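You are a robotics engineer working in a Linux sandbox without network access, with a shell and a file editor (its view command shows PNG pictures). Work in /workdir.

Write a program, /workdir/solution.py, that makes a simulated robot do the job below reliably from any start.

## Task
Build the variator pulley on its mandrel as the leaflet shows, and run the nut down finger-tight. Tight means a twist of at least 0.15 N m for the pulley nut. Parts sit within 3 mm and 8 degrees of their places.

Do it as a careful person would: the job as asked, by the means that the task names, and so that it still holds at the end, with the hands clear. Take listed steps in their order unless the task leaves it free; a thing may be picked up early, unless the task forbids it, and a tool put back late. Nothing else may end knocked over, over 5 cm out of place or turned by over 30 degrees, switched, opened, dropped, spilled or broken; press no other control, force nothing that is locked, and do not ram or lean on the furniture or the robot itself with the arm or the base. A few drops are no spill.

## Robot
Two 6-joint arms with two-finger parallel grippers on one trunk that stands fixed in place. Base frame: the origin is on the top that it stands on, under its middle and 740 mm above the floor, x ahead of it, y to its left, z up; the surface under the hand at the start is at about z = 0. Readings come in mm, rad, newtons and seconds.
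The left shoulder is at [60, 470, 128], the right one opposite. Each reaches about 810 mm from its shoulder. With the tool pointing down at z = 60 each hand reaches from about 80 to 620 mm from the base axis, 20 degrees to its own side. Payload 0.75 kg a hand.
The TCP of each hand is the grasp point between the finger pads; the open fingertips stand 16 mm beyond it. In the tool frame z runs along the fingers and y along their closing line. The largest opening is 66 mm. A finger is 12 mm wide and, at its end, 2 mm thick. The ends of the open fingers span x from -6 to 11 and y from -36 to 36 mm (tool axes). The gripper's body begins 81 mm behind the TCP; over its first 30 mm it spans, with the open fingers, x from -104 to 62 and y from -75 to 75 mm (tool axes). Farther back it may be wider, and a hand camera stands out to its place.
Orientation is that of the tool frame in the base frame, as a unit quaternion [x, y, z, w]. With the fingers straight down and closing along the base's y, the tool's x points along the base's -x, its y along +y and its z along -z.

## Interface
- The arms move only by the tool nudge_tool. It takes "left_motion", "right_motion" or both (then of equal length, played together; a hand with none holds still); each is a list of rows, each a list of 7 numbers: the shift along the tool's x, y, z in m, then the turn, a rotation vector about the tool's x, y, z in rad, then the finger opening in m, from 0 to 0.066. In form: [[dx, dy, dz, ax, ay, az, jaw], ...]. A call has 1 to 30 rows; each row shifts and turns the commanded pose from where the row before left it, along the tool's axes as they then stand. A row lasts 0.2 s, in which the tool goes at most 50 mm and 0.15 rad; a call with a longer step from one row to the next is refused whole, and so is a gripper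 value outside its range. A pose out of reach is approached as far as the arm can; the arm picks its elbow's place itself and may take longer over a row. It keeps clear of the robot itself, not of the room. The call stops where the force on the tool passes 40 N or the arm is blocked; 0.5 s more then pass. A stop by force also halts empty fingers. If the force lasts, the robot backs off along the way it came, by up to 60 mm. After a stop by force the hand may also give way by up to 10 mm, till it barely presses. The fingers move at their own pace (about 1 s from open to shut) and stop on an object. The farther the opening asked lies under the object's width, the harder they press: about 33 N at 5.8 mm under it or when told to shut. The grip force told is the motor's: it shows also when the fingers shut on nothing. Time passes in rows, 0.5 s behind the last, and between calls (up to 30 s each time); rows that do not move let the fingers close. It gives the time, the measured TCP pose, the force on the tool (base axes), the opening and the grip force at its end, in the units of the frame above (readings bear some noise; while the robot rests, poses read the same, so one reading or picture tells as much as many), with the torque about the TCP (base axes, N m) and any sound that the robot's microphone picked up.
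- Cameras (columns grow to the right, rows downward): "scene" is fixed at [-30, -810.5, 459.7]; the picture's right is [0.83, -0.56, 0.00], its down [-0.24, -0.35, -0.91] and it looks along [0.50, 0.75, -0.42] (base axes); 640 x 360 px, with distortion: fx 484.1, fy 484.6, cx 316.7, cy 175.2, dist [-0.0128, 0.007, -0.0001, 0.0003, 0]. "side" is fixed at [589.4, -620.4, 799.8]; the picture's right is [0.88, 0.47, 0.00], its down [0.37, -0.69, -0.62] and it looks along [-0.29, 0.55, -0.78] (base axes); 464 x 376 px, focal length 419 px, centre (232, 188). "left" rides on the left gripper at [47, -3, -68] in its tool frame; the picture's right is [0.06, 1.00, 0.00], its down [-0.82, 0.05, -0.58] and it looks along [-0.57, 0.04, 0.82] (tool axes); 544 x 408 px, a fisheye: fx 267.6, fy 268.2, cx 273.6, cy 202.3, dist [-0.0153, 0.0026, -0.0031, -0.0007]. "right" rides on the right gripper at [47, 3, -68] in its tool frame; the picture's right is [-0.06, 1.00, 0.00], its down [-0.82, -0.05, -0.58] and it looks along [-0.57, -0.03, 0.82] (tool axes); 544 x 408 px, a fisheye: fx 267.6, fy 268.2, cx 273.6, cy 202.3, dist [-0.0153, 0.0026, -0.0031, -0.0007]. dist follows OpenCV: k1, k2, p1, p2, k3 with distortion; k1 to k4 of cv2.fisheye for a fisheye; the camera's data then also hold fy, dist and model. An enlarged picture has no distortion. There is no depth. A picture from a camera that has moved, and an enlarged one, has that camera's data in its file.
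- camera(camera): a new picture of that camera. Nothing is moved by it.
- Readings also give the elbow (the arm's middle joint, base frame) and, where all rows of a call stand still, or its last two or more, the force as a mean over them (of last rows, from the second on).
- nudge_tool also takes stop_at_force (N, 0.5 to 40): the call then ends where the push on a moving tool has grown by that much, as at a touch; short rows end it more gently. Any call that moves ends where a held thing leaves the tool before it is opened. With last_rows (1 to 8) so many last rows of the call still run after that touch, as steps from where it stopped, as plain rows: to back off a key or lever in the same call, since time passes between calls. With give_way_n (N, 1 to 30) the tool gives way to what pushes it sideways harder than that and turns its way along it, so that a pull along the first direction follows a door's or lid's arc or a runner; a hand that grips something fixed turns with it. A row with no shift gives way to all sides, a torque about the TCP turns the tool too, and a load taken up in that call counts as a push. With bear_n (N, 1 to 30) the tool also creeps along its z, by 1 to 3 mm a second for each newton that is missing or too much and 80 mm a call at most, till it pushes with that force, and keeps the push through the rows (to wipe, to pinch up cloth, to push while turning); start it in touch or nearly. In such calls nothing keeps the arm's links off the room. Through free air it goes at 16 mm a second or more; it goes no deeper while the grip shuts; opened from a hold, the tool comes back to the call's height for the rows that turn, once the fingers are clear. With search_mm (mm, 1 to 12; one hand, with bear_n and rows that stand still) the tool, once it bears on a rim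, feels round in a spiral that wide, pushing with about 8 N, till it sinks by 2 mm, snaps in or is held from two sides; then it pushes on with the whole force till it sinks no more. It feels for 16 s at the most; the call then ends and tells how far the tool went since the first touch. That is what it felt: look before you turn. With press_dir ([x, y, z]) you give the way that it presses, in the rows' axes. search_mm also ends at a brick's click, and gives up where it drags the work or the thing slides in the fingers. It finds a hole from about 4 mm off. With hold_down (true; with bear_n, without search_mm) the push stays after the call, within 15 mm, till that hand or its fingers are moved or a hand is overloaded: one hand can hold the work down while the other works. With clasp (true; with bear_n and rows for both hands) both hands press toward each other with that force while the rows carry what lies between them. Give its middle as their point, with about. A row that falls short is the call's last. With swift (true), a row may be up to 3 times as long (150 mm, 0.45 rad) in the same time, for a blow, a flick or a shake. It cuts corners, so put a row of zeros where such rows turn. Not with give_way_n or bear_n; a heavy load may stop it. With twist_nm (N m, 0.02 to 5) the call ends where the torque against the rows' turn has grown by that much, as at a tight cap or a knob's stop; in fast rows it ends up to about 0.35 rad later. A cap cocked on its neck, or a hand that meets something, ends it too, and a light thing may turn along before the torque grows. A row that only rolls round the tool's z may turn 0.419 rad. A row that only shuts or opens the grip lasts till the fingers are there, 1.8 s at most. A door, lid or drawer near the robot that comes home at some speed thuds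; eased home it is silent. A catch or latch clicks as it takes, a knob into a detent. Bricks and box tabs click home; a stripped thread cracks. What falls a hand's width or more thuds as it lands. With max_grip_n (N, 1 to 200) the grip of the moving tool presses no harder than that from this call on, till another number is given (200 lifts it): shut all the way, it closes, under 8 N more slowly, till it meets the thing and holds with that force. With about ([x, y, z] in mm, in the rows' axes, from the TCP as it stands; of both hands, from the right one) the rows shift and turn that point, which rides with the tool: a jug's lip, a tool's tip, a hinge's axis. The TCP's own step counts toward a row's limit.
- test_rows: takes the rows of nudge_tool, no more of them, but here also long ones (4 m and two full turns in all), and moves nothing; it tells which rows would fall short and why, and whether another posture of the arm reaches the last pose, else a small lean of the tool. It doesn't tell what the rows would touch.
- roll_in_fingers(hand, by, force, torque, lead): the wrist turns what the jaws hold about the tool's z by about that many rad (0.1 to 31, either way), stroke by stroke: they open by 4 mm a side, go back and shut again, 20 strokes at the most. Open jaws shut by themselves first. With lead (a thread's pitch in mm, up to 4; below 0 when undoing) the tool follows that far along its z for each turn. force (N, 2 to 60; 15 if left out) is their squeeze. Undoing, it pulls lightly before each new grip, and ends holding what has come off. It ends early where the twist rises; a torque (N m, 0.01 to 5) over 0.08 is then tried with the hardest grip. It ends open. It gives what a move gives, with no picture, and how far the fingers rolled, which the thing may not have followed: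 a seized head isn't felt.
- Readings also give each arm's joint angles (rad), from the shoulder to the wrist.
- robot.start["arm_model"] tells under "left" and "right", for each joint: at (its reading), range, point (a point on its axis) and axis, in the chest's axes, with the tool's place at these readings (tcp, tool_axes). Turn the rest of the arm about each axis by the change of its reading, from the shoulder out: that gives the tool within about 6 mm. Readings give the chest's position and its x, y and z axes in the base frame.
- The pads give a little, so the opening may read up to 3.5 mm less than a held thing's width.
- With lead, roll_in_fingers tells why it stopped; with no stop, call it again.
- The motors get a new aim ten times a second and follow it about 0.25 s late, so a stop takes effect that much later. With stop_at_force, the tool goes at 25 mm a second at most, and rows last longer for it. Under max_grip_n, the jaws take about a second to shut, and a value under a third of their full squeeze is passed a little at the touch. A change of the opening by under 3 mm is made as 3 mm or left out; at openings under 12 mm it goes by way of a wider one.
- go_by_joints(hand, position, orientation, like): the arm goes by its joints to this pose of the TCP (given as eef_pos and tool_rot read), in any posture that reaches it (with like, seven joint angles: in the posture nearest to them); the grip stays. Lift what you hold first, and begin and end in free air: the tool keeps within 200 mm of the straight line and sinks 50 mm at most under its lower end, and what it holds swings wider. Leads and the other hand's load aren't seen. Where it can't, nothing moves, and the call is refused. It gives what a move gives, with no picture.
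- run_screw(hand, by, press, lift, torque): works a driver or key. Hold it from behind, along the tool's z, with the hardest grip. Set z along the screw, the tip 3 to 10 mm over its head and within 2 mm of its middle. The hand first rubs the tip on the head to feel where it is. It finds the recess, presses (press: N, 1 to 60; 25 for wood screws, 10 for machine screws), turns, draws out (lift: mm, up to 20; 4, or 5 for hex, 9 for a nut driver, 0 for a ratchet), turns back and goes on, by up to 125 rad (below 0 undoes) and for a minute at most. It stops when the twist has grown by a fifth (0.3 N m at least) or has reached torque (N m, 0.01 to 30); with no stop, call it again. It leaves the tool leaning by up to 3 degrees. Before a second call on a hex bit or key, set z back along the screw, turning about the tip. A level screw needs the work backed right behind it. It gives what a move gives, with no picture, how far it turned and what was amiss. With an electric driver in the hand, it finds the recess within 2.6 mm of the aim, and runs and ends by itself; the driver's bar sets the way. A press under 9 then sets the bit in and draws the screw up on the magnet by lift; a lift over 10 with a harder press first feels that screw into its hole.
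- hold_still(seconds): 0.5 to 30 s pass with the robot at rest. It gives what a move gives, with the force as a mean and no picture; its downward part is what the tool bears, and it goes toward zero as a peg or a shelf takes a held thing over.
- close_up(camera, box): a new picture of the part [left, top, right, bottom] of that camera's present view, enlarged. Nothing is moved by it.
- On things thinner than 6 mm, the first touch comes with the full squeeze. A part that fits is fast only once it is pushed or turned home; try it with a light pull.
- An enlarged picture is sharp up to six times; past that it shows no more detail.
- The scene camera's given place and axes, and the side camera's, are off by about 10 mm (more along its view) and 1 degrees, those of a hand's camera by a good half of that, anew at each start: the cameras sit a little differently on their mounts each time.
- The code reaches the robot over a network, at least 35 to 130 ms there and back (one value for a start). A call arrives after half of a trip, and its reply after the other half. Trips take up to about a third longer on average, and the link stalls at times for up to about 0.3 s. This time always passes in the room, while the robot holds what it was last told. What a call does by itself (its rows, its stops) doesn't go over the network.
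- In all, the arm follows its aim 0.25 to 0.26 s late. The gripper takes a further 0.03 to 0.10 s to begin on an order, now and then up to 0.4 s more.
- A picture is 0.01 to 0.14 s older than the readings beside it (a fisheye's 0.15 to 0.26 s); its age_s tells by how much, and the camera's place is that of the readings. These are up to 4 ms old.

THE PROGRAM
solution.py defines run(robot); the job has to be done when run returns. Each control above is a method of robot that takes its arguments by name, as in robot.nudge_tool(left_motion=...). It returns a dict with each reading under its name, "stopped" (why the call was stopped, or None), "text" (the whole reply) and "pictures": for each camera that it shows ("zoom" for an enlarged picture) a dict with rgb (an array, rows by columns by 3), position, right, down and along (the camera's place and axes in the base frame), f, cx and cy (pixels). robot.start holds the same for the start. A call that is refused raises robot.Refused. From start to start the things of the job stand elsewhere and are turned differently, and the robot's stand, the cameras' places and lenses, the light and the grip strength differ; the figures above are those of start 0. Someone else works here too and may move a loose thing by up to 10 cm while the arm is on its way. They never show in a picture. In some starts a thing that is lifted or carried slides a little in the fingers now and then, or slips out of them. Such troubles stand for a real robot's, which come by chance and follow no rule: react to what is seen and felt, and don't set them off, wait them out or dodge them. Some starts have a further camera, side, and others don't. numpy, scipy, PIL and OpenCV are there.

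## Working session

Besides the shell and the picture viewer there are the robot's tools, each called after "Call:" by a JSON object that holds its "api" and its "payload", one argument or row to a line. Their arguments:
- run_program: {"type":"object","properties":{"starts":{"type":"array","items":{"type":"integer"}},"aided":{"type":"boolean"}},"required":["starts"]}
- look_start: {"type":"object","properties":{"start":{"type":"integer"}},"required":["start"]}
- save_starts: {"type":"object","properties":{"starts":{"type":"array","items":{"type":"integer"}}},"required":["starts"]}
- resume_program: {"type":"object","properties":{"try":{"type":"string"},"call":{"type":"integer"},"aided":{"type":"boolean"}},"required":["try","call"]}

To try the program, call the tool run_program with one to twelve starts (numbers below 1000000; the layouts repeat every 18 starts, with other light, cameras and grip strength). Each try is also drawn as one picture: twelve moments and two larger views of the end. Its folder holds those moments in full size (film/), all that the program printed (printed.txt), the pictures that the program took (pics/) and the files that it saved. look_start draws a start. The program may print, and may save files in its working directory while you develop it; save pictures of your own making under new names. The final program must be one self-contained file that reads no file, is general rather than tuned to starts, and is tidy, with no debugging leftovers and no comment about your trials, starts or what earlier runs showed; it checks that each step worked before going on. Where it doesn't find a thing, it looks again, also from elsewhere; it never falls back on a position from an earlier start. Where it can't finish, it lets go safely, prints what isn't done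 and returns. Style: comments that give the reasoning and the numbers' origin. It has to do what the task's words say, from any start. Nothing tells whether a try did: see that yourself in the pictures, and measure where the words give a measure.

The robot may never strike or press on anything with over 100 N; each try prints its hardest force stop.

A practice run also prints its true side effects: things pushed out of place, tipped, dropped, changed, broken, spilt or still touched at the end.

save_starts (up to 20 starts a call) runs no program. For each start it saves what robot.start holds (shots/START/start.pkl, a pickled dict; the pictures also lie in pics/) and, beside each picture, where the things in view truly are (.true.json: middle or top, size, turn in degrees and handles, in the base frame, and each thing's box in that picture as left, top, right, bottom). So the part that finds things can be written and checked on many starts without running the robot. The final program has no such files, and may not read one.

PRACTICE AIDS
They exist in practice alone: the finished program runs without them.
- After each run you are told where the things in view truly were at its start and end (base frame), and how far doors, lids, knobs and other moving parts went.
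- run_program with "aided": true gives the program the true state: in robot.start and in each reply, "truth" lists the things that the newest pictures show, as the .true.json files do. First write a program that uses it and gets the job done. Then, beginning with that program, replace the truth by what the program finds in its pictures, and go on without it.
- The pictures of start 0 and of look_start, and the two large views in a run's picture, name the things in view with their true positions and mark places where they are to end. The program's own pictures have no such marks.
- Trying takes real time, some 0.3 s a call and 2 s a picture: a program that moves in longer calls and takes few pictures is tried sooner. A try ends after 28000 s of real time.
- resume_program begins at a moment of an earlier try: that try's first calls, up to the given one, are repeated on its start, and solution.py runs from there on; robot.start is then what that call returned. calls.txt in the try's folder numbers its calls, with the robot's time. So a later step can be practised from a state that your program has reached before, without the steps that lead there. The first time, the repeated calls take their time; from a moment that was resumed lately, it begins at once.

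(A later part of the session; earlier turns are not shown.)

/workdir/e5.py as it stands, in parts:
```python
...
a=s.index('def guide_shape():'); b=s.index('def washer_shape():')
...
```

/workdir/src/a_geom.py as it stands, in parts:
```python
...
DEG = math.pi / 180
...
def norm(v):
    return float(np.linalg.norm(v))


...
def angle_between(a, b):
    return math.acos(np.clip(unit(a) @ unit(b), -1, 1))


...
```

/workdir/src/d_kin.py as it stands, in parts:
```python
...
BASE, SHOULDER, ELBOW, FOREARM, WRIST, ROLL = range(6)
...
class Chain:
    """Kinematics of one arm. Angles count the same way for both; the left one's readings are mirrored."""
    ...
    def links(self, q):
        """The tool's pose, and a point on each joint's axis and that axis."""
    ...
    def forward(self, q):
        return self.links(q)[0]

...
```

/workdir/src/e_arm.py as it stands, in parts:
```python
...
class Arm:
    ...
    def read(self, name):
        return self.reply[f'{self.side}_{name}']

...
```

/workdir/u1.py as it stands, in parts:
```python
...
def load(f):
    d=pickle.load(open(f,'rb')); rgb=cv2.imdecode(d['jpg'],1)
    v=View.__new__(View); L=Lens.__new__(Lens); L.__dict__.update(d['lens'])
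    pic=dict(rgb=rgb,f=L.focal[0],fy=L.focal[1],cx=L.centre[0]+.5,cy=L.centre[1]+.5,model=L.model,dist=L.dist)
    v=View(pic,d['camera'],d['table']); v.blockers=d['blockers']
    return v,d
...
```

Call:
{"api": "run_program", "payload": {
  "starts": [2024,2018,2021,2025,2019,2022]
}}

```text
start 2024: the program ran to its end; ended at 1130 s after 685 calls; force stops 0; side effects: none; picture: runs/055_start2024/film.png
truly, at the start (base frame, mm): steel bush middle [179.0, 185.0, 17.0], turned 17.0 degrees; sliding pulley face middle [231.0, 80.0, 19.0], turned 115.0 degrees; ramp plate middle [386.0, 239.0, 5.0], turned -132.0 degrees; roller weight middle [191.0, -270.0, 17.0], turned -90.0 degrees; roller weight middle [191.0, -315.0, 17.0], turned -90.0 degrees; roller weight middle [191.0, -360.0, 17.0], turned -90.0 degrees; roller weight middle [229.0, -270.0, 17.0], turned -90.0 degrees; roller weight middle [229.0, -315.0, 17.0], turned -90.0 degrees; roller weight middle [229.0, -360.0, 17.0], turned -90.0 degrees; slide guide middle [356.0, 63.0, 10.0], turned 114.0 degrees; slide guide middle [206.0, -35.0, 10.0], turned -58.0 degrees; slide guide middle [296.0, -199.0, 10.0], turned -26.0 degrees; thick washer middle [317.0, -394.0, 18.0], turned -90.0 degrees; pulley nut middle [174.0, -99.0, 7.0], turned -86.0 degrees; leaflet middle [493.0, -75.0, 133.0], turned -89.0 degrees
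truly, at the end (base frame, mm): steel bush middle [290.0, -110.0, 61.0], turned 62.0 degrees; sliding pulley face middle [290.0, -110.0, 63.0], turned 122.0 degrees; ramp plate middle [290.0, -110.0, 82.0], turned 121.0 degrees; roller weight middle [303.0, -132.0, 67.0], turned -58.0 degrees; roller weight middle [316.0, -109.0, 67.0], turned 2.0 degrees; roller weight middle [264.0, -111.0, 67.0], turned 2.0 degrees; roller weight middle [301.0, -87.0, 67.0], turned -118.0 degrees; roller weight middle [276.0, -88.0, 67.0], turned 122.0 degrees; roller weight middle [277.0, -133.0, 67.0], turned -118.0 degrees; slide guide middle [257.0, -92.0, 80.0], turned 152.0 degrees; slide guide middle [290.0, -147.0, 80.0], turned -88.0 degrees; slide guide middle [321.0, -91.0, 80.0], turned 31.0 degrees; thick washer middle [290.0, -110.0, 89.0], turned -62.0 degrees; pulley nut middle [290.0, -110.0, 97.0], turned -168.0 degrees
The pulley is built, and the nut is down and tight with about 0.32 N m.

start 2018: the program ran to its end; ended at 1199 s after 726 calls; force stops 0; side effects: none; picture: runs/055_start2018/film.png
truly, at the start (base frame, mm): steel bush middle [361.0, 169.0, 17.0], turned 111.0 degrees; sliding pulley face middle [195.0, 172.0, 19.0], turned -125.0 degrees; ramp plate middle [367.0, 467.0, 5.0], turned -171.0 degrees; roller weight middle [291.0, -120.0, 17.0], turned -90.0 degrees; roller weight middle [291.0, -165.0, 17.0], turned -90.0 degrees; roller weight middle [291.0, -210.0, 17.0], turned -90.0 degrees; roller weight middle [329.0, -120.0, 17.0], turned -90.0 degrees; roller weight middle [329.0, -165.0, 17.0], turned -90.0 degrees; roller weight middle [329.0, -210.0, 17.0], turned -96.0 degrees; slide guide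 middle [473.0, -39.0, 10.0], turned 177.0 degrees; slide guide middle [209.0, -155.0, 10.0], turned -106.0 degrees; slide guide middle [282.0, 52.0, 10.0], turned -154.0 degrees; thick washer middle [417.0, -244.0, 18.0], turned -90.0 degrees; pulley nut middle [243.0, 360.0, 7.0], turned -114.0 degrees; leaflet middle [608.0, 72.0, 133.0], turned -89.0 degrees
truly, at the end (base frame, mm): steel bush middle [390.0, 40.0, 61.0], turned 73.0 degrees; sliding pulley face middle [390.0, 40.0, 63.0], turned -121.0 degrees; ramp plate middle [390.0, 40.0, 82.0], turned 118.0 degrees; roller weight middle [402.0, 17.0, 67.0], turned -61.0 degrees; roller weight middle [404.0, 62.0, 67.0], turned -121.0 degrees; roller weight middle [364.0, 40.0, 67.0], turned 179.0 degrees; roller weight middle [416.0, 39.0, 67.0], turned 179.0 degrees; roller weight middle [377.0, 62.0, 67.0], turned -61.0 degrees; roller weight middle [376.0, 18.0, 67.0], turned -121.0 degrees; slide guide middle [359.0, 59.0, 80.0], turned 149.0 degrees; slide guide middle [389.0, 3.0, 80.0], turned -91.0 degrees; slide guide middle [423.0, 58.0, 80.0], turned 29.0 degrees; thick washer middle [391.0, 40.0, 89.0], turned -63.0 degrees; pulley nut middle [390.0, 40.0, 97.0], turned -110.0 degrees
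nut: the fingers met something
The pulley is built, and the nut is down and tight with about 0.34 N m.

start 2021: the program ran to its end; ended at 1096 s after 653 calls; force stops 0; side effects: none; picture: runs/055_start2021/film.png
truly, at the start (base frame, mm): steel bush middle [164.0, -11.0, 17.0], turned -43.0 degrees; sliding pulley face middle [201.0, 183.0, 19.0], turned 79.0 degrees; ramp plate middle [435.0, 355.0, 5.0], turned 119.0 degrees; roller weight middle [241.0, -120.0, 17.0], turned -90.0 degrees; roller weight middle [241.0, -165.0, 17.0], turned -90.0 degrees; roller weight middle [241.0, -210.0, 17.0], turned -90.0 degrees; roller weight middle [279.0, -120.0, 17.0], turned -90.0 degrees; roller weight middle [279.0, -165.0, 17.0], turned -90.0 degrees; roller weight middle [279.0, -210.0, 17.0], turned -90.0 degrees; slide guide middle [406.0, 205.0, 10.0], turned -109.0 degrees; slide guide middle [513.0, -269.0, 10.0], turned 111.0 degrees; slide guide middle [367.0, 178.0, 10.0], turned 55.0 degrees; thick washer middle [367.0, -244.0, 18.0], turned -90.0 degrees; pulley nut middle [201.0, 45.0, 7.0], turned 65.0 degrees; leaflet middle [584.0, 40.0, 133.0], turned -90.0 degrees
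truly, at the end (base frame, mm): steel bush middle [340.0, 40.0, 61.0], turned 9.0 degrees; sliding pulley face middle [340.0, 40.0, 63.0], turned 120.0 degrees; ramp plate middle [340.0, 39.0, 82.0], turned 119.0 degrees; roller weight middle [352.0, 17.0, 67.0], turned -60.0 degrees; roller weight middle [353.0, 62.0, 67.0], turned 60.0 degrees; roller weight middle [314.0, 39.0, 67.0], turned 0.0 degrees; roller weight middle [366.0, 39.0, 67.0], turned 0.0 degrees; roller weight middle [327.0, 62.0, 67.0], turned -60.0 degrees; roller weight middle [327.0, 17.0, 67.0], turned -120.0 degrees; slide guide middle [340.0, 2.0, 80.0], turned -90.0 degrees; slide guide middle [308.0, 59.0, 80.0], turned 150.0 degrees; slide guide middle [373.0, 58.0, 80.0], turned 30.0 degrees; thick washer middle [340.0, 40.0, 89.0], turned -40.0 degrees; pulley nut middle [340.0, 40.0, 97.0], turned 70.0 degrees
The pulley is built, and the nut is down and tight with about 0.33 N m.

start 2025: the program ran to its end; ended at 1244 s after 768 calls; force stops 0; side effects: none; picture: runs/055_start2025/film.png
truly, at the start (base frame, mm): steel bush middle [291.0, 364.0, 17.0], turned -120.0 degrees; sliding pulley face middle [253.0, 140.0, 19.0], turned 79.0 degrees; ramp plate middle [432.0, 345.0, 5.0], turned 18.0 degrees; roller weight middle [291.0, -120.0, 17.0], turned -90.0 degrees; roller weight middle [296.0, -165.0, 17.0], turned -89.0 degrees; roller weight middle [295.0, -210.0, 17.0], turned -90.0 degrees; roller weight middle [329.0, -120.0, 17.0], turned -90.0 degrees; roller weight middle [329.0, -165.0, 17.0], turned -90.0 degrees; roller weight middle [329.0, -210.0, 17.0], turned -90.0 degrees; slide guide middle [466.0, -152.0, 10.0], turned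 33.0 degrees; slide guide middle [421.0, 139.0, 6.0], turned 83.0 degrees; slide guide middle [283.0, 51.0, 10.0], turned -62.0 degrees; thick washer middle [410.0, -186.0, 13.0], turned -89.0 degrees; pulley nut middle [481.0, -59.0, 7.0], turned 53.0 degrees; leaflet middle [627.0, 2.0, 133.0], turned -91.0 degrees
truly, at the end (base frame, mm): steel bush middle [390.0, 40.0, 61.0], turned -146.0 degrees; sliding pulley face middle [390.0, 40.0, 63.0], turned 119.0 degrees; ramp plate middle [390.0, 40.0, 82.0], turned -2.0 degrees; roller weight middle [403.0, 18.0, 67.0], turned -61.0 degrees; roller weight middle [404.0, 62.0, 67.0], turned -121.0 degrees; roller weight middle [364.0, 41.0, 67.0], turned -1.0 degrees; roller weight middle [416.0, 39.0, 67.0], turned 179.0 degrees; roller weight middle [378.0, 63.0, 67.0], turned -61.0 degrees; roller weight middle [377.0, 18.0, 67.0], turned -121.0 degrees; slide guide middle [422.0, 57.0, 80.0], turned 28.0 degrees; slide guide middle [358.0, 60.0, 80.0], turned 147.0 degrees; slide guide middle [389.0, 3.0, 80.0], turned -92.0 degrees; thick washer middle [390.0, 39.0, 89.0], turned -136.0 degrees; pulley nut middle [390.0, 40.0, 97.0], turned 54.0 degrees
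The pulley is built, and the nut is down and tight with about 0.32 N m.

start 2019: the program ran to its end; ended at 1215 s after 750 calls; force stops 0; side effects: none; picture: runs/055_start2019/film.png
truly, at the start (base frame, mm): steel bush middle [248.0, 340.0, 17.0], turned -147.0 degrees; sliding pulley face middle [212.0, 101.0, 19.0], turned 6.0 degrees; ramp plate middle [496.0, 344.0, 5.0], turned -135.0 degrees; roller weight middle [291.0, -170.0, 17.0], turned -90.0 degrees; roller weight middle [291.0, -215.0, 17.0], turned -90.0 degrees; roller weight middle [292.0, -260.0, 17.0], turned -92.0 degrees; roller weight middle [329.0, -170.0, 17.0], turned -90.0 degrees; roller weight middle [329.0, -215.0, 17.0], turned -90.0 degrees; roller weight middle [329.0, -260.0, 17.0], turned -90.0 degrees; slide guide middle [122.0, -200.0, 10.0], turned -93.0 degrees; slide guide middle [494.0, -238.0, 10.0], turned -108.0 degrees; slide guide middle [469.0, -87.0, 10.0], turned 171.0 degrees; thick washer middle [417.0, -294.0, 18.0], turned -90.0 degrees; pulley nut middle [460.0, 120.0, 7.0], turned -140.0 degrees
truly, at the end (base frame, mm): steel bush middle [390.0, -10.0, 61.0], turned -172.0 degrees; sliding pulley face middle [390.0, -10.0, 63.0], turned 0.0 degrees; ramp plate middle [390.0, -10.0, 82.0], turned -121.0 degrees; roller weight middle [403.0, -33.0, 67.0], turned -60.0 degrees; roller weight middle [403.0, 12.0, 67.0], turned -120.0 degrees; roller weight middle [377.0, 12.0, 67.0], turned 120.0 degrees; roller weight middle [416.0, -10.0, 67.0], turned -180.0 degrees; roller weight middle [364.0, -10.0, 67.0], turned -180.0 degrees; roller weight middle [376.0, -32.0, 67.0], turned -120.0 degrees; slide guide middle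 [422.0, 8.0, 80.0], turned 30.0 degrees; slide guide middle [390.0, -47.0, 80.0], turned -90.0 degrees; slide guide middle [358.0, 9.0, 80.0], turned 150.0 degrees; thick washer middle [390.0, -10.0, 89.0], turned -58.0 degrees; pulley nut middle [390.0, -10.0, 97.0], turned -170.0 degrees
nut: the fingers missed it
The pulley is built, and the nut is down and tight with about 0.31 N m.

start 2022: the program ran to its end; ended at 539 s after 259 calls; force stops 0; side effects: none; picture: runs/055_start2022/film.png
truly, at the start (base frame, mm): steel bush middle [325.0, 234.0, 17.0], turned 113.0 degrees; sliding pulley face middle [149.0, 139.0, 19.0], turned -169.0 degrees; ramp plate middle [399.0, 389.0, 5.0], turned -94.0 degrees; roller weight middle [191.0, -70.0, 17.0], turned -90.0 degrees; roller weight middle [191.0, -115.0, 17.0], turned -90.0 degrees; roller weight middle [193.0, -160.0, 17.0], turned -88.0 degrees; roller weight middle [229.0, -70.0, 17.0], turned -90.0 degrees; roller weight middle [229.0, -115.0, 17.0], turned -90.0 degrees; roller weight middle [229.0, -160.0, 17.0], turned -90.0 degrees; slide guide middle [323.0, 155.0, 20.0], turned -120.0 degrees; slide guide middle [500.0, -202.0, 10.0], turned -117.0 degrees; slide guide middle [225.0, -195.0, 18.0], turned -88.0 degrees; thick washer middle [317.0, -194.0, 18.0], turned -90.0 degrees; pulley nut middle [144.0, 44.0, 7.0], turned 72.0 degrees; leaflet middle [508.0, 91.0, 133.0], turned -96.0 degrees
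truly, at the end (base frame, mm): steel bush middle [290.0, 90.0, 61.0], turned 100.0 degrees; sliding pulley face middle [56.0, 173.0, 19.0], turned -66.0 degrees; ramp plate middle [399.0, 389.0, 5.0], turned -94.0 degrees; roller weight middle [191.0, -70.0, 17.0], turned -90.0 degrees; roller weight middle [191.0, -115.0, 17.0], turned -90.0 degrees; roller weight middle [193.0, -160.0, 17.0], turned -88.0 degrees; roller weight middle [229.0, -70.0, 17.0], turned -90.0 degrees; roller weight middle [229.0, -115.0, 17.0], turned -90.0 degrees; roller weight middle [229.0, -160.0, 17.0], turned -90.0 degrees; slide guide middle [323.0, 155.0, 20.0], turned -120.0 degrees; slide guide middle [500.0, -202.0, 10.0], turned -117.0 degrees; slide guide middle [225.0, -195.0, 18.0], turned -88.0 degrees; thick washer middle [317.0, -194.0, 18.0], turned -90.0 degrees; pulley nut middle [144.0, 44.0, 7.0], turned 72.0 degrees
sliding face: the left hand was stopped: stopped in row 6 (left hand): the held thing left the tool; the commanded pose is now the measured one
Not done: no sliding face was found. Still to do: 1 x sliding face, 6 x roller, 1 x ramp plate, 3 x slide guide, 1 x washer, 1 x nut, tightening the nut.
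```

```bash
cd /workdir; grep -n -A70 "choose sliding face" runs/055_start2022/out.txt | cut -c1-200 | head -90; ls runs/055_start2022/pics | grep png | tail -45 | tr '\n' ' '
```

```text
72:choose sliding face 0.0 left 13 skew [0. 0. 0.] [141.291 138.409  20.218] 256.3
73-  hover 0.82 407 [-0.684  0.227 -0.727 -0.221 -0.2    0.006]
74-    [k008]
75-  colour 0.96
76-   creep 77.9 0.57 [-0.2, -0.9, 4.1]
77-   creep 37.7 0.59 [0.9, -0.5, 3.0]
78-   creep 17.7 1.50 [0.1, -0.6, 3.2]
79-   creep 7.8 0.63 [-0.5, -0.9, 3.7]
80-   creep 2.7 0.49 [0.4, -0.7, 3.2]
81-   sink 1.7 [-0.26  -1.027  2.27 ] [1.0, -0.6, 3.1]
82-   sink 0.0 [-0.536 -0.795  0.209] [1.4, -1.4, 3.9]
83-  grip 27.7 33.9 [-0.415 -0.585 -0.169]
84-   firm 0.79 260  moved 0.79 261
85-  hold 0.79 260 [-0.502  0.108  0.486 -0.085  0.021 -0.068] 27.7
86-    [k009]
87-deliver left True [281.903  89.259  45.042] lean 0
88-SETBACK the left hand was stopped: stopped in row 6 (left hand): the held thing left the tool; the commanded pose is now the measured one
89-search sliding face [272.781 111.878 159.349]
90-  stack 0.28 -81 [ 0.294 -1.263 -7.503] [  0.045   0.273 -10.747]
91-    [k010]
92-find_on [(0.15, -253), (0.15, -247), (0.17, -243), (0.17, -231), (0.16, -220), (0.14, -252), (0.15, -243), (0.14, -231), (0.12, -272), (0.13, -230), (0.13, -265)]
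93-  stack 0.3 -67 [-0.178 -0.017 -0.02 ] [ 0.124  0.168 29.744]
94-    [k011]
95-find_on [(0.12, -193), (0.22, -142), (0.23, -135), (0.22, -137), (0.22, -137), (0.22, -140), (0.21, -140), (0.18, -177), (0.13, -187), (0.19, -158), (0.18, -140)]
96-examine [ 40. 160.   0.] 124 [('sliding face', 0.15, -245), ('sliding face', 0.13, -258)]
97-examine [ 40. 160.   0.] 124 [('sliding face', 0.19, -205), ('sliding face', 0.17, -232)]
98-examine [ 48. 172.   0.] 120 [('sliding face', 0.14, -247), ('sliding face', 0.14, -250)]
99-examine [ 188. -658.    0.] 100 [('sliding face', 0.16, -254), ('sliding face', 0.13, -286)]
100-  REACH [-1.293 -0.416  2.533 -0.735  1.359  0.075] [('right hand out of reach, approached as far as the arm can', "row 6 (row 6: the arm would meet the robot's body; short by 16.0 mm and 0.087 ra
101-  REACH [-1.301 -0.441  2.54  -0.736  1.367  0.586] [('right hand out of reach, approached as far as the arm can', "row 1 (row 1: the arm would meet the robot's body; short by 23.0 mm and 0.14 rad
102-examine [-138. -642.    0.] 140 [('sliding face', 0.19, -215), ('sliding face', 0.15, -252)]
103-  stack 0.18 -136 [  0.996   2.395 -10.626] [  0.177   0.244 -13.156]
104-    [k012]
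105-find_on [(0.12, -254), (0.11, -262), (0.14, -253), (0.14, -258), (0.14, -242), (0.19, -184), (0.13, -255), (0.14, -229), (0.11, -267), (0.13, -258), (0.14, -231)]
106-  stack 0.22 -112 [ -1.954  -4.891 -20.246] [0.423 0.038 4.023]
107-    [k013]
108-find_on [(0.14, -179), (0.13, -195), (0.14, -200), (0.12, -208), (0.16, -165), (0.13, -195), (0.17, -178), (0.23, -105), (0.2, -128), (0.22, -120), (0.17, -133)]
109-examine [ 44. 178.   0.] 120 [('sliding face', 0.19, -192), ('sliding face', 0.19, -192)]
110-  REACH [-1.246 -0.265  2.189  0.284  1.307 -1.82 ] [('right hand out of reach, approached as far as the arm can', "row 16 (row 16: the arm would meet the robot's body; short by 7.0 mm and 0.017 r
111-examine [ 192. -654.    0.] 102 [('sliding face', 0.24, -162), ('sliding face', 0.18, -200)]
112-  REACH [-1.231 -0.338  2.574 -0.719  1.292  0.203] [('right hand out of reach, approached as far as the arm can', "row 10 (row 10: the arm would meet the robot's body; short by 10.0 mm and 0.087 
113-  REACH [-1.252 -0.371  2.578 -0.724  1.302  0.694] [('right hand out of reach, approached as far as the arm can', "row 2 (row 2: the arm would meet the robot's body; short by 8.0 mm and 0.105 rad
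114-examine [-102. -636.    0.] 82 [('sliding face', 0.23, -162), ('sliding face', 0.21, -189)]
115-  stack 0.19 -104 [-0.606  0.792 -6.305] [  0.002  -0.061 -16.745]
116-    [k014]
117-find_on [(0.15, -182), (0.14, -202), (0.15, -200), (0.15, -197), (0.15, -204), (0.25, -98), (0.2, -140), (0.26, -95), (0.12, -199), (0.12, -212), (0.18, -157)]
118-  stack 0.3 -63 [ 0.04   0.042 -0.792] [ -0.097   0.022 -20.896]
119-    [k015]
120-find_on [(0.16, -175), (0.13, -194), (0.12, -203), (0.12, -204), (0.15, -168), (0.17, -183), (0.16, -160), (0.21, -121), (0.21, -119), (0.18, -120), (0.21, -113)]
121-examine [ 44. 168.   0.] 120 [('sliding face', 0.15, -242), ('sliding face', 0.15, -243)]
122-examine [ 154. -682.    0.] 68 [('sliding face', 0.17, -209), ('sliding face', 0.18, -218)]
123-  stack 0.2 -108 [ -0.976   1.229 -18.91 ] [ 0.374 -0.016 -6.036]
124-    [k016]
125-find_on [(0.12, -237), (0.11, -227), (0.13, -227), (0.16, -217), (0.14, -215), (0.22, -138), (0.24, -121), (0.17, -179), (0.12, -239), (0.15, -223), (0.17, -181)]
126-  stack 0.28 -78 [-0.28  -0.147 -0.372] [ 0.134 -0.056 12.743]
127-    [k017]
128-find_on [(0.15, -176), (0.14, -191), (0.13, -208), (0.15, -206), (0.15, -200), (0.13, -200), (0.15, -181), (0.19, -138), (0.18, -142), (0.18, -131), (0.17, -141)]
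129-NOT DONE no sliding face was found
165_zoom.png 174_zoom.png 176_zoom.png 180_left.png 182_zoom.png 184_left.png 186_zoom.png 189_left.png 191_left.png 193_left.png 195_left.png 198_right.png 200_right.png 203_right.png 205_right.png 208_zoom.png 212_zoom.png 218_zoom.png 221_zoom.png 224_zoom.png 228_left.png 230_left.png 232_left.png 234_left.png 237_right.png 239_right.png 242_right.png 244_right.png 246_zoom.png 251_zoom.png 258_zoom.png 261_zoom.png 264_zoom.png 267_left.png 269_left.png 271_left.png 273_left.png 276_right.png 279_right.png 281_right.png 283_right.png 286_zoom.png 289_zoom.png 293_zoom.png 295_zoom.png 
```

View /workdir/runs/055_start2022/film.png

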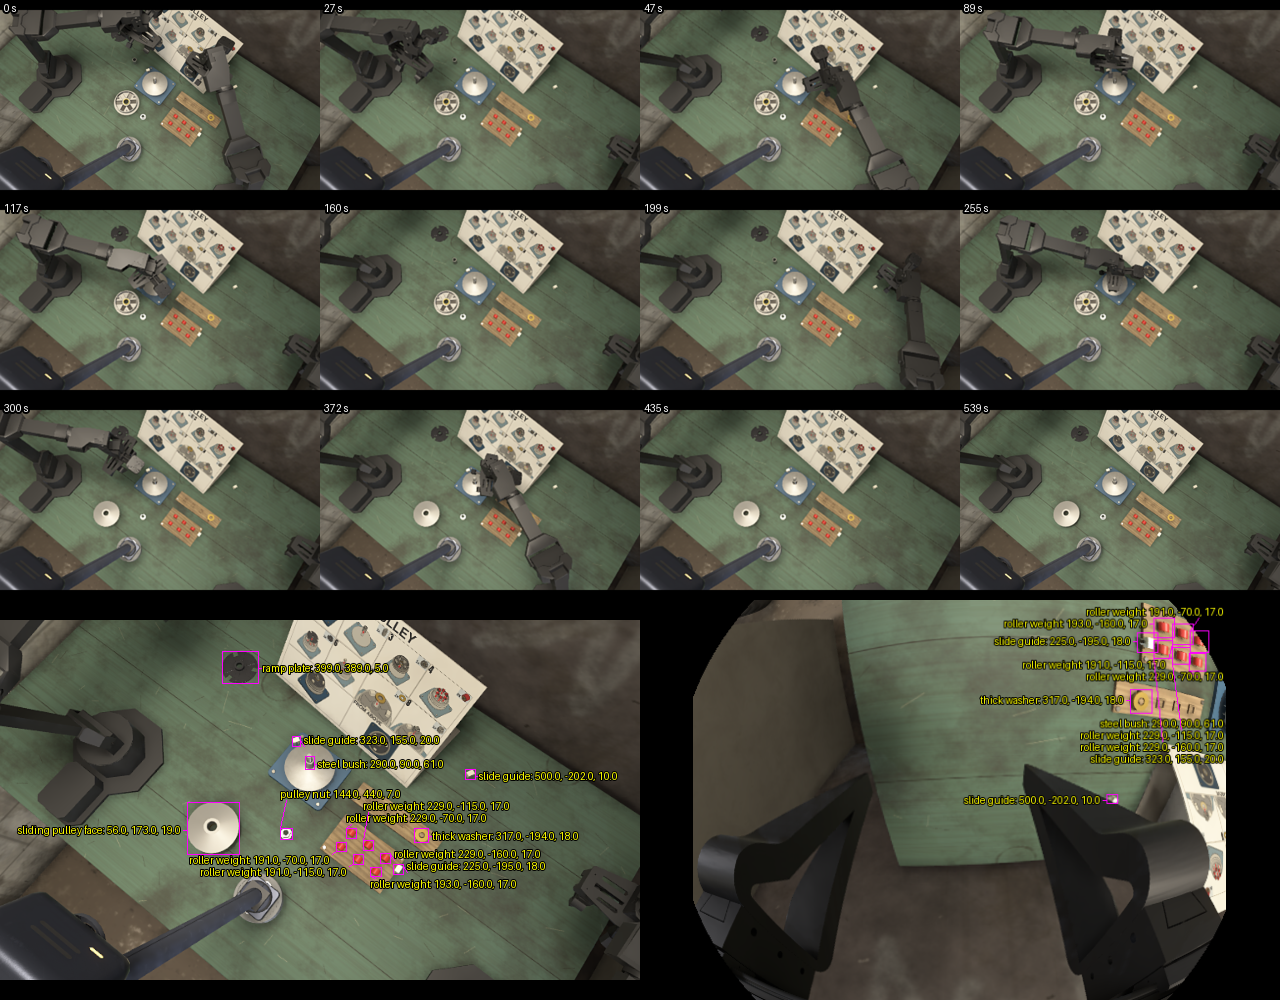

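```bash
cd /workdir; grep -H "left the tool" runs/0[345]*/printed.txt | sed 's/runs\///; s/\/printed.txt//; s/the held thing.*//' | cut -c1-130; cat > h3.py <<'E'
import glob,re,collections,numpy as np
n=collections.Counter()
for f in sorted(glob.glob('runs/04*_*/out.txt')+glob.glob('runs/05*_*/out.txt')):
    L=open(f).read().splitlines(); kind=None; first=False
    for i,l in enumerate(L):
        m=re.match(r'choose (.*?) (inf|[\d.]+) (\w+)',l)
        if m: kind=m.group(1); side=m.group(3); first=True; n[kind]+=1
        m=re.match(r'  hold ([\d.]+) (-?\d+) \[(.*)\] ([\d.]+)',l)
        if m:
            d=np.array(m.group(3).split(),float)
            if (np.linalg.norm(d[:3])>(2.6 if first else 1.3) or np.linalg.norm(d[3:])>(9 if first else 5)) and float(m.group(1))>0.6: print(f[5:-8],kind,side,'first' if first else 'later',m.group(1),d.round(1),m.group(4))
            first=False
print(n)
E
python h3.py
```

```text
049_start7:steel bush: the left hand was stopped: stopped in row 4 (left hand): 
051_start131:ramp plate: the left hand was stopped: stopped in row 4 (left hand): 
054_start2018:sliding face: the left hand was stopped: stopped in row 1 (left hand): 
054_start2021:sliding face: the left hand was stopped: stopped in row 4 (left hand): 
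054_start2025:ramp plate: the left hand was stopped: stopped in row 4 (left hand): 
055_start2022:sliding face: the left hand was stopped: stopped in row 6 (left hand): 
049_start7 slide guide left later 0.74 [ 1.4  0.3 -0.9 -1.3  2.3 -0.8] 15.1
049_start7 slide guide right later 0.72 [ -4.5  -0.6   4.6   0.2 -11.1   0.1] 15.1
050_start25 ramp plate left later 0.81 [ 1.7 -0.   1.2  5.9  0.7 -9.1] 22.4
050_start61 slide guide right later 0.7 [ -1.5  -0.1   3.4   1.9 -19.3   1.9] 15.1
050_start79 ramp plate left later 0.77 [ 0.6  0.1  0.8  3.3  0.9 -4.2] 22.7
050_start79 ramp plate left later 0.81 [ 0.7 -0.1  3.8  2.6  0.8 -5.8] 22.1
050_start79 slide guide left later 0.75 [ 0.8  0.2  1.5 -1.1  0.1 -0.2] 15.0
050_start97 slide guide right first 0.64 [-1.5  0.5  0.7 -5.1  7.9 -1. ] 15.3
051_start126 sliding face right later 0.73 [ 0.5 -0.2  3.6  0.4 -0.3 -0.1] 26.8
051_start127 slide guide right later 0.69 [ 1.8  0.5 -1.3 -1.8  4.4 -0.6] 15.2
051_start129 roller right later 0.8 [-0.   0.1  2.5 -0.8  0.  -0. ] 13.0
051_start131 slide guide left later 0.64 [ 2.1 -0.2 -0.8  0.4  4.7  0. ] 15.3
051_start132 roller left later 0.84 [ 0.7  0.1  1.9 -0.6  0.   0. ] 12.9
051_start132 slide guide left later 0.63 [ 2.3  0.3 -1.8 -1.4  4.5 -0.6] 15.2
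051_start132 slide guide right later 0.77 [ 1.  -0.1  2.5  0.4  4.7  0.3] 15.2
051_start135 slide guide left first 0.74 [-2.1  0.4  1.9 -0.1 -2.9 -1. ] 9.9
051_start136 slide guide left later 0.7 [ 0.8  0.  -1.3 -0.6  0.7 -0.3] 15.2
052_start128 slide guide right first 0.67 [ 0.4  0.8  2.6 -3.3  1.7  0.1] 9.6
052_start138 slide guide left later 0.75 [-0.1 -0.1  2.6  0.3  1.6  0.2] 15.3
052_start138 slide guide left later 0.74 [ 0.4 -0.   1.5 -0.3  0.7 -0. ] 9.8
052_start139 slide guide right first 0.84 [ 2.2  0.3  2.8 -1.   8.7 -0.6] 15.4
052_start139 slide guide right later 0.76 [-3.1 -0.5 -0.4  1.1 -9.1  0.8] 15.0
052_start139 nut right later 0.68 [ -0.2   0.2   0.4   8.1  -0.1 -10.1] 19.8
052_start142 slide guide right first 0.72 [-2.   0.2  2.5 -0.7 -1.5  0. ] 9.9
052_start146 roller left later 0.78 [ 0.4 -0.   3.8  0.1  0.  -0.3] 13.0
052_start152 roller right first 0.63 [ 1.7 -0.3 -2.6  0.3 -0.   0.3] 12.8
052_start152 roller right later 0.84 [-0.8  0.1  2.2  0.2  0.  -0.1] 12.8
053_start1009 roller right later 0.79 [ 0.6  0.   2.1 -0.  -0.  -0.4] 12.8
053_start1011 roller right later 0.76 [ 0.3  0.1  1.6 -1.4  0.  -0.2] 12.9
053_start1017 washer left first 0.82 [-3.7  0.1  0.9 -0.1 -0.4  0. ] 27.6
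053_start1018 sliding face left later 0.75 [ 0.2 -0.1  4.6  0.1  0.2 -0.6] 27.3
053_start1019 roller right later 0.81 [ 0.2  0.   1.8 -0.2  0.   0. ] 12.9
053_start1020 washer right later 0.82 [-0.4  0.   1.2 -0.9  2.7  0.1] 27.4
053_start1020 washer right later 0.83 [ 0.2  0.  -0.6 -0.8  7.5 -0. ] 27.4
053_start1022 slide guide right later 0.67 [-0.6  0.   1.9 -0.7 -4.7 -0.1] 15.1
055_start2018 roller left later 0.78 [ 0.5  0.   1.8 -0.4  0.   0. ] 12.9
055_start2019 roller right later 0.82 [-0.4  0.   1.2  0.2 -0.  -0. ] 12.9
055_start2024 roller right later 0.78 [ 0.4  0.2  4.7 -1.3  0.  -0.9] 12.9
055_start2024 slide guide right later 0.77 [ 0.1  0.   2.   0.1 -0.2  0.4] 15.2
055_start2024 slide guide right first 0.7 [-1.8 -0.2  2.6 -0.9 -2.6 -0.4] 10.1
055_start2025 roller left later 0.84 [ 0.6  0.   2.  -0.3  0.  -0.5] 12.8
055_start2025 washer right later 0.83 [ 0.1 -0.   2.3  0.3  0.9 -0. ] 27.6
Counter({'roller': 320, 'slide guide': 244, 'ramp plate': 64, 'steel bush': 58, 'sliding face': 58, 'nut': 52, 'washer': 48})
```

```bash
cd /workdir; for p in "2018 139" "2021 145" "2025 358"; do set -- $p; echo $1; sed -n "$(($2-13)),$(($2+12))p" runs/054_start$1/calls.txt | awk '{printf "%s:%s:%s ", $1,$2,substr($4,1,2)}'; echo; done; echo 2022; sed -n "135,162p" runs/055_start2022/calls.txt | awk '{printf "%s:%s:%s ", $1,$2,substr($4,1,2)}'; echo; grep -B6 -A6 "left the tool" runs/049_start7/out.txt runs/051_start131/out.txt -h | cut -c1-150; grep -l "left the tool" runs/*/printed.txt; python - <<'E'
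import pickle,numpy as np
np.set_printoptions(precision=3,suppress=True,linewidth=200)
s=pickle.load(open('/workdir/shots/0/start.pkl','rb')); print(np.array(s['arm_model']['left']['range']))
E
```

```text
2018
126:285.8:cl 127:288.7:nu 128:288.8:cl 129:290.9:nu 130:292.1:nu 131:293.2:nu 132:294.2:nu 133:295.0:nu 134:295.9:nu 135:297.3:nu 136:298.7:nu 137:298.8:cl 138:301.1:nu 139:301.9:go 140:303.2:nu 141:305.1:nu 142:306.9:nu 143:309.6:nu 144:311.6:nu 145:311.7:ca 146:314.8:nu 147:314.9:cl 148:318.9:nu 149:319.1:cl 150:321.3:nu 151:322.5:nu 
2021
132:300.6:nu 133:300.7:cl 134:302.8:nu 135:304.0:nu 136:305.0:nu 137:306.0:nu 138:306.8:nu 139:307.6:nu 140:308.9:nu 141:310.3:nu 142:310.4:cl 143:312.4:nu 144:314.4:nu 145:315.2:go 146:316.4:nu 147:317.9:nu 148:319.5:nu 149:322.2:nu 150:323.8:nu 151:323.8:ca 152:327.1:nu 153:327.2:cl 154:330.2:nu 155:330.3:cl 156:332.4:nu 157:333.6:nu 
2025
345:571.7:nu 346:571.8:cl 347:577.9:nu 348:580.8:nu 349:580.9:cl 350:582.6:nu 351:583.8:nu 352:584.9:nu 353:585.9:nu 354:586.8:nu 355:588.2:nu 356:590.1:nu 357:591.3:nu 358:592.1:go 359:593.9:nu 360:597.0:nu 361:598.6:nu 362:598.7:ca 363:601.4:nu 364:601.5:cl 365:606.6:nu 366:606.7:cl 367:608.5:nu 368:609.8:nu 369:610.8:nu 370:611.8:nu 
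2022
135:269.7:nu 136:270.5:nu 137:271.9:nu 138:273.3:nu 139:273.4:cl 140:275.9:nu 141:278.1:nu 142:278.9:go 143:280.1:nu 144:281.9:nu 145:282.9:nu 146:284.5:nu 147:284.6:cl 148:292.9:nu 149:293.0:cl 150:300.3:nu 151:301.9:nu 152:302.0:ca 153:304.6:nu 154:304.7:cl 155:307.6:nu 156:307.7:ca 157:314.1:nu 158:314.2:cl 159:318.3:nu 160:318.4:ca 161:320.2:nu 162:320.3:ca 
   creep 20.1 1.11
   creep 9.2 0.35
   creep 2.5 0.07
   sink 1.5 [-0.718  0.627  1.602] [1.4, -0.2, 2.8]
   sink 0.0 [-0.555  0.056 -0.528] [1.3, -1.9, 4.8]
  grip 18.9 30.1 [-0.48  -0.158 -1.221]
SETBACK the left hand was stopped: stopped in row 4 (left hand): the held thing left the tool; the commanded pose is now the measured one
search steel bush [328.8   204.368  64.599]
examine [246. -30.   8.] 16 []
examine [324. 204.   0.] 22 [('steel bush', 0.81, 178), ('steel bush', 0.38, -8), ('steel bush', 0.32, -35)]
choose steel bush 0.0 left 8 skew [0. 0. 0.] [326.443 206.404  15.386] 288.8
  hover 0.81 186 [ 0.175 -0.089  0.575 -0.111  0.004  0.001]
    [k003]
--
   creep 30.7 2.53
   creep 13.7 0.88
   creep 4.6 0.18
   creep 1.1 0.73
   sink 0.1 [ 0.199 -0.337 -0.367] [-2.4, 0.5, 4.5]
  grip 23.2 32.8 [-0.096 -0.255 -0.349]
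SETBACK the left hand was stopped: stopped in row 4 (left hand): the held thing left the tool; the commanded pose is now the measured one
search ramp plate [446.548 351.271  50.507]
examine [442. 352.   0.] 84 [('ramp plate', 0.83, 325), ('ramp plate', 0.57, 129)]
choose ramp plate 0.2 left 70 skew [0. 0. 0.] [443.042 351.789   4.751] 554.2
  hover 0.82 313 [ 0.594  0.161  0.679  0.191 -0.206 -0.134]
    [k053]
  colour 1.0
runs/023_start12/printed.txt
runs/027_start65/printed.txt
runs/028_start82/printed.txt
runs/029_start100/printed.txt
runs/029_start73/printed.txt
runs/049_start7/printed.txt
runs/051_start131/printed.txt
runs/054_start2018/printed.txt
runs/054_start2021/printed.txt
runs/054_start2025/printed.txt
runs/055_start2022/printed.txt
[[-3.054  3.054]
 [-1.815  1.222]
 [ 0.     0.   ]
 [ 0.035  3.107]
 [-3.054  3.054]
 [-1.833  2.199]
 [-3.054  3.054]]
```

```bash
cd /workdir; grep -H "left the tool" runs/02*/printed.txt | cut -c1-120; for r in 023_start12 027_start65 028_start82 029_start100 029_start73; do echo $r; grep -B4 -A3 "left the tool" runs/$r/out.txt | cut -c1-130; done | head -60
```

```text
runs/023_start12/printed.txt:steel bush: the left hand was stopped: stopped in row 4 (left hand): the held thing left th
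runs/027_start65/printed.txt:sliding face: the left hand was stopped: stopped in row 3 (left hand): the held thing left 
runs/028_start82/printed.txt:ramp plate: the left hand was stopped: stopped in row 1 (left hand): the held thing left th
runs/029_start100/printed.txt:sliding face: the left hand was stopped: stopped in row 11 (left hand): the held thing lef
runs/029_start73/printed.txt:sliding face: the right hand was stopped: stopped in row 3 (right hand): the held thing lef
023_start12
   creep 2.2 0.36
   sink 1.2 [0.08 0.09 1.27] [1.9, -2.5, 4.0]
   sink -0.3 [-0.16  0.75  0.14] [0.8, -1.5, 4.4]
  grip 18.6 32.7 [-0.17  0.71 -0.53]
SETBACK the left hand was stopped: stopped in row 4 (left hand): the held thing left the tool; the commanded pose is now the measu
search steel bush [ 51.78 319.52  66.14]
examine [ 38. 328.   0.] 24 [('steel bush', 0.81, 174), ('steel bush', 0.38, -9), ('steel bush', 0.27, -52)]
choose steel bush 6.6 left 12 [ 43.8  323.18  16.71] 271.5
027_start65
   creep 7.5 1.75
   creep 2.8 0.68
   sink 0.8 [ 0.49 -0.85  0.56] [0.5, -1.8, 1.2]
   sink -4.2 [ 0.93 -1.39  0.49] [0.0, -2.0, 13.8]
SETBACK the left hand was stopped: stopped in row 3 (left hand): the held thing left the tool; the commanded pose is now the measu
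choose sliding face 0.5 right 66 skew [0. 0. 0.] [210.  60.  19.] 322.8
  hover 0.8 420 [2.06 0.82 0.84 0.23 0.   0.29]
    [k011]
028_start82
   firm 0.80 213  moved 0.80 213
  hold 0.8 213 [-0.07  0.12  0.34 -0.23 -0.04 -0.16] 23.2
    [k059]
deliver left True [240.02  92.75  76.59] lean 0
SETBACK the left hand was stopped: stopped in row 1 (left hand): the held thing left the tool; the commanded pose is now the measu
search ramp plate [226.44 493.66  63.38]
examine [220. 496.   0.] 86 [('ramp plate', 0.82, 324), ('ramp plate', 0.82, 324)]
choose ramp plate 0.0 left 71 skew [0. 0. 0.] [218.39 497.35   5.49] 691.5
029_start100
   firm 0.79 343  moved 0.79 344
  hold 0.79 343 [-0.32  0.19  0.19 -0.08  0.01 -0.16] 27.5
    [k009]
deliver left True [239.44  93.22  44.77] lean 0
SETBACK the left hand was stopped: stopped in row 11 (left hand): the held thing left the tool; the commanded pose is now the meas
search sliding face [313.83  91.12 153.53]
examine [326. 172.   0.] 150 [('sliding face', 0.79, 388), ('sliding face', 0.79, 387)]
choose sliding face 0.4 left 40 skew [0. 0. 0.] [350.08 172.68  20.22] 361.0
029_start73
   sink 7.0 [-1.05 -0.28  7.45] [0.8, 0.4, 0.2]
   sink 2.0 [-1.16 -0.21  2.86] [1.1, 1.3, 1.3]
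   sink -3.0 [-0.57  0.41 -0.69] [0.9, 0.5, 6.2]
   sink -4.5 [-0.37  0.66 -0.78] [0.8, 1.7, 8.3]
SETBACK the right hand was stopped: stopped in row 3 (right hand): the held thing left the tool; the commanded pose is now the mea
choose sliding face 0.2 right 3 skew [0. 0. 0.] [391.49 -61.02  64.  ] 329.7
  hover 0.81 410 [-0.12  0.06 -0.52  0.13  0.06  0.47]
    [k012]
```

```bash
cd /workdir; cat > h4.py <<'E'
import glob,pickle,numpy as np,collections
exec(open('dev.py').read())
start=pickle.load(open('shots/0/start.pkl','rb')); C={s:Chain(start,s) for s in ('left','right')}
rows=[]
for f in sorted(glob.glob('runs/05[0-5]_*/arm.pkl')):
    for side,before,aimb,aims,path,after,done,learn,rest,force,load,edge,trim in pickle.load(open(f,'rb')):
        if not(done and learn and rest==1): continue
        c=C[side]; b,t,a=(c.forward(x) for x in (before,path[-1],after))
        d=t[:3,3]-b[:3,3]
        if d[2]<-1 and norm(d[:2])<6:
            rows.append((force[2],(a-t)[2,3],d[2],angle_between(a[:3,2],-Z)/DEG,norm((c.links(after)[1][WRIST]-c.shoulder)[:2]),f[5:-8],side,load,after,np.array(force)))
F=np.array([r[:5] for r in rows]); print(len(F),np.percentile(F[:,0],[1,10,50,90,99,99.9]),np.percentile(F[:,1],[1,10,50,90,99,99.9]))
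for r in sorted(rows,key=lambda r:-r[0])[:32]: print(np.round(r[:5],1),*r[5:])
for lo,hi in ((0,200),(200,250),(250,300),(300,350),(350,400),(400,500),(500,700)):
    m=(F[:,4]>=lo)&(F[:,4]<hi); print(lo,hi,m.sum(),np.percentile(F[m,0],[10,50,90,99]) if m.any() else '')
E
OMP_NUM_THREADS=1 python h4.py
```

```text
7341 [-2.9  0.7  3.5  4.4  5.1  5.7] [-3.31 -1.25  0.03  1.19  3.36 10.98]
[ 21.    9.2  -7.7  70.7 343.1] 050_start61 right slide guide [ 0.9   0.49  2.13  1.85  1.03 -2.65] [-0.7 -7.8 21. ]
[  6.2   1.1 -21.2  27.6 129.1] 051_start127 left None [-0.64 -0.58  2.77 -0.36  0.53  0.68] [ 0.1 -1.4  6.2]
[  6.2  -0.1  -9.   18.8 222. ] 052_start143 left None [-1.09 -0.16  2.52 -0.43  0.59  1.19] [ 0.6 -1.4  6.2]
[  5.9   1.1 -18.   10.3 190.6] 053_start1012 left None [-0.48 -0.32  2.6  -0.14  0.72  0.82] [ 1.3 -0.5  5.9]
[  5.8   0.4 -16.4   1.6 290.1] 051_start126 right None [ 0.41 -0.04  2.24 -0.03  0.93 -1.13] [1.  0.7 5.8]
[  5.8   0.1 -11.1  27.4 130.3] 051_start127 left None [-0.65 -0.54  2.79 -0.39  0.47  0.7 ] [0.7 0.8 5.8]
[  5.7   0.1  -2.3   4.1 328.4] 050_start79 left None [-0.84  0.1   2.12 -0.09  0.89  0.18] [ 2.  -1.   5.7]
[  5.7   1.1 -24.8  15.8 406.3] 052_start134 right roller [ 1.09  0.22  1.69 -0.26  1.1  -2.  ] [0.7 0.2 5.7]
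[  5.7   0.3 -17.1   1.1 170.1] 052_start134 right None [ 0.73 -0.45  2.62 -0.    0.95 -0.88] [0.8 0.8 5.7]
[  5.7   0.1  -4.1   0.9 265.5] 053_start1012 right None [ 1.24 -0.09  2.34  0.01  0.9  -0.35] [-0.5  0.8  5.7]
[  5.6   0.5 -12.4  16.  335.5] 050_start97 left roller [-1.13  0.01  1.99 -0.04  0.87 -0.09] [ 0.4 -1.7  5.6]
[  5.6   1.4 -17.8   1.5 200.4] 052_start134 right None [ 0.61 -0.34  2.53 -0.01  0.92 -1.  ] [ 0.8 -0.1  5.6]
[  5.6   0.3 -18.1   1.9 210.5] 052_start143 right None [ 0.92 -0.3   2.5  -0.04  0.93 -0.67] [0.9 2.  5.6]
[  5.6   0.4  -5.2   1.2 261. ] 052_start152 right None [ 0.89 -0.1   2.36 -0.01  0.86 -0.72] [-0.6  0.7  5.6]
[  5.5   0.5 -13.4   4.8 391.8] 050_start25 left roller [-1.12  0.17  1.75 -0.09  1.2  -0.17] [ 0.7 -2.   5.5]
[  5.5   0.4  -5.8   4.1 217.4] 050_start43 left None [-0.79 -0.26  2.49 -0.09  0.9  -0.44] [ 0.7 -0.7  5.5]
[  5.5  -0.2  -8.7  16.5 265. ] 050_start61 right None [ 1.26 -0.07  2.36  0.16  0.59  1.12] [1.  1.5 5.5]
[  5.5  -0.   -6.1   4.7 413.9] 050_start97 left None [-1.09  0.22  1.61 -0.08  1.29 -1.66] [-0.3 -1.6  5.5]
[  5.5   0.4  -5.2  22.  181.4] 052_start139 left None [-0.83 -0.34  2.63 -0.16  0.48  0.35] [ 0.5 -0.4  5.5]
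[  5.5  -0.8 -12.6  16.2 435.4] 053_start1008 right roller [ 0.97  0.32  1.58 -0.26  1.09  1.05] [0.  0.5 5.5]
[  5.5  -0.8  -4.7   8.7 284.4] 055_start2019 right None [ 1.23 -0.    2.29  0.2   0.88  1.1 ] [1.9 1.7 5.5]
[  5.4   0.1 -16.8  16.6 266.1] 050_start25 right None [ 1.27 -0.1   2.33  0.14  0.64 -0.42] [0.4 1.7 5.4]
[  5.4  -0.1 -17.7  31.3 258.6] 050_start43 right None [ 1.26 -0.07  2.39  0.46  0.32 -0.72] [0.6 1.3 5.4]
[  5.4   1.3 -24.1   4.9 419.3] 050_start61 left None [-1.11  0.24  1.59 -0.09  1.29 -0.06] [ 0.8 -1.2  5.4]
[  5.4   0.4  -6.7   5.  407. ] 050_start79 left roller [-1.16  0.23  1.7  -0.09  1.19 -1.28] [ 0.  -1.2  5.4]
[  5.4   0.5 -20.5   4.3 217.6] 050_start97 left None [-0.79 -0.3   2.46 -0.09  0.96 -0.44] [ 0.9 -1.2  5.4]
[  5.4  -0.5 -14.5   2.6 561.1] 051_start129 right None [ 0.97  0.85  0.56 -0.02  1.68 -1.81] [2.5 4.1 5.4]
[  5.4   1.1 -10.3   4.4 216.2] 051_start133 left None [-0.79 -0.28  2.48 -0.09  0.92 -0.44] [1.7 0.2 5.4]
[  5.4   0.5  -5.1  10.5 179.2] 052_start146 left None [-0.47 -0.33  2.65 -0.12  0.66  0.59] [ 0.7 -0.8  5.4]
[  5.4   0.8 -40.4   2.3 252. ] 053_start1019 left None [-1.22 -0.22  2.32  0.04  1.06  0.21] [ 0.9 -1.9  5.4]
[  5.4   0.7 -17.4   0.7 262.8] 055_start2024 right None [ 0.89 -0.12  2.33  0.    0.92 -0.73] [-0.2  1.   5.4]
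[  5.3   0.4  -1.9   4.7 444.8] 050_start43 left roller [-1.1   0.35  1.52 -0.08  1.25 -0.09] [ 0.6 -2.   5.3]
0 200 76 [3.5  4.6  5.3  5.98]
200 250 201 [3.2 4.1 4.9 5.6]
250 300 273 [3.32 4.1  5.   5.53]
300 350 559 [2.8 3.9 4.6 5.2]
350 400 560 [2.8 3.8 4.6 5.1]
400 500 2851 [1.1 3.6 4.4 5. ]
500 700 2821 [-0.5  2.9  4.1  4.8]
```

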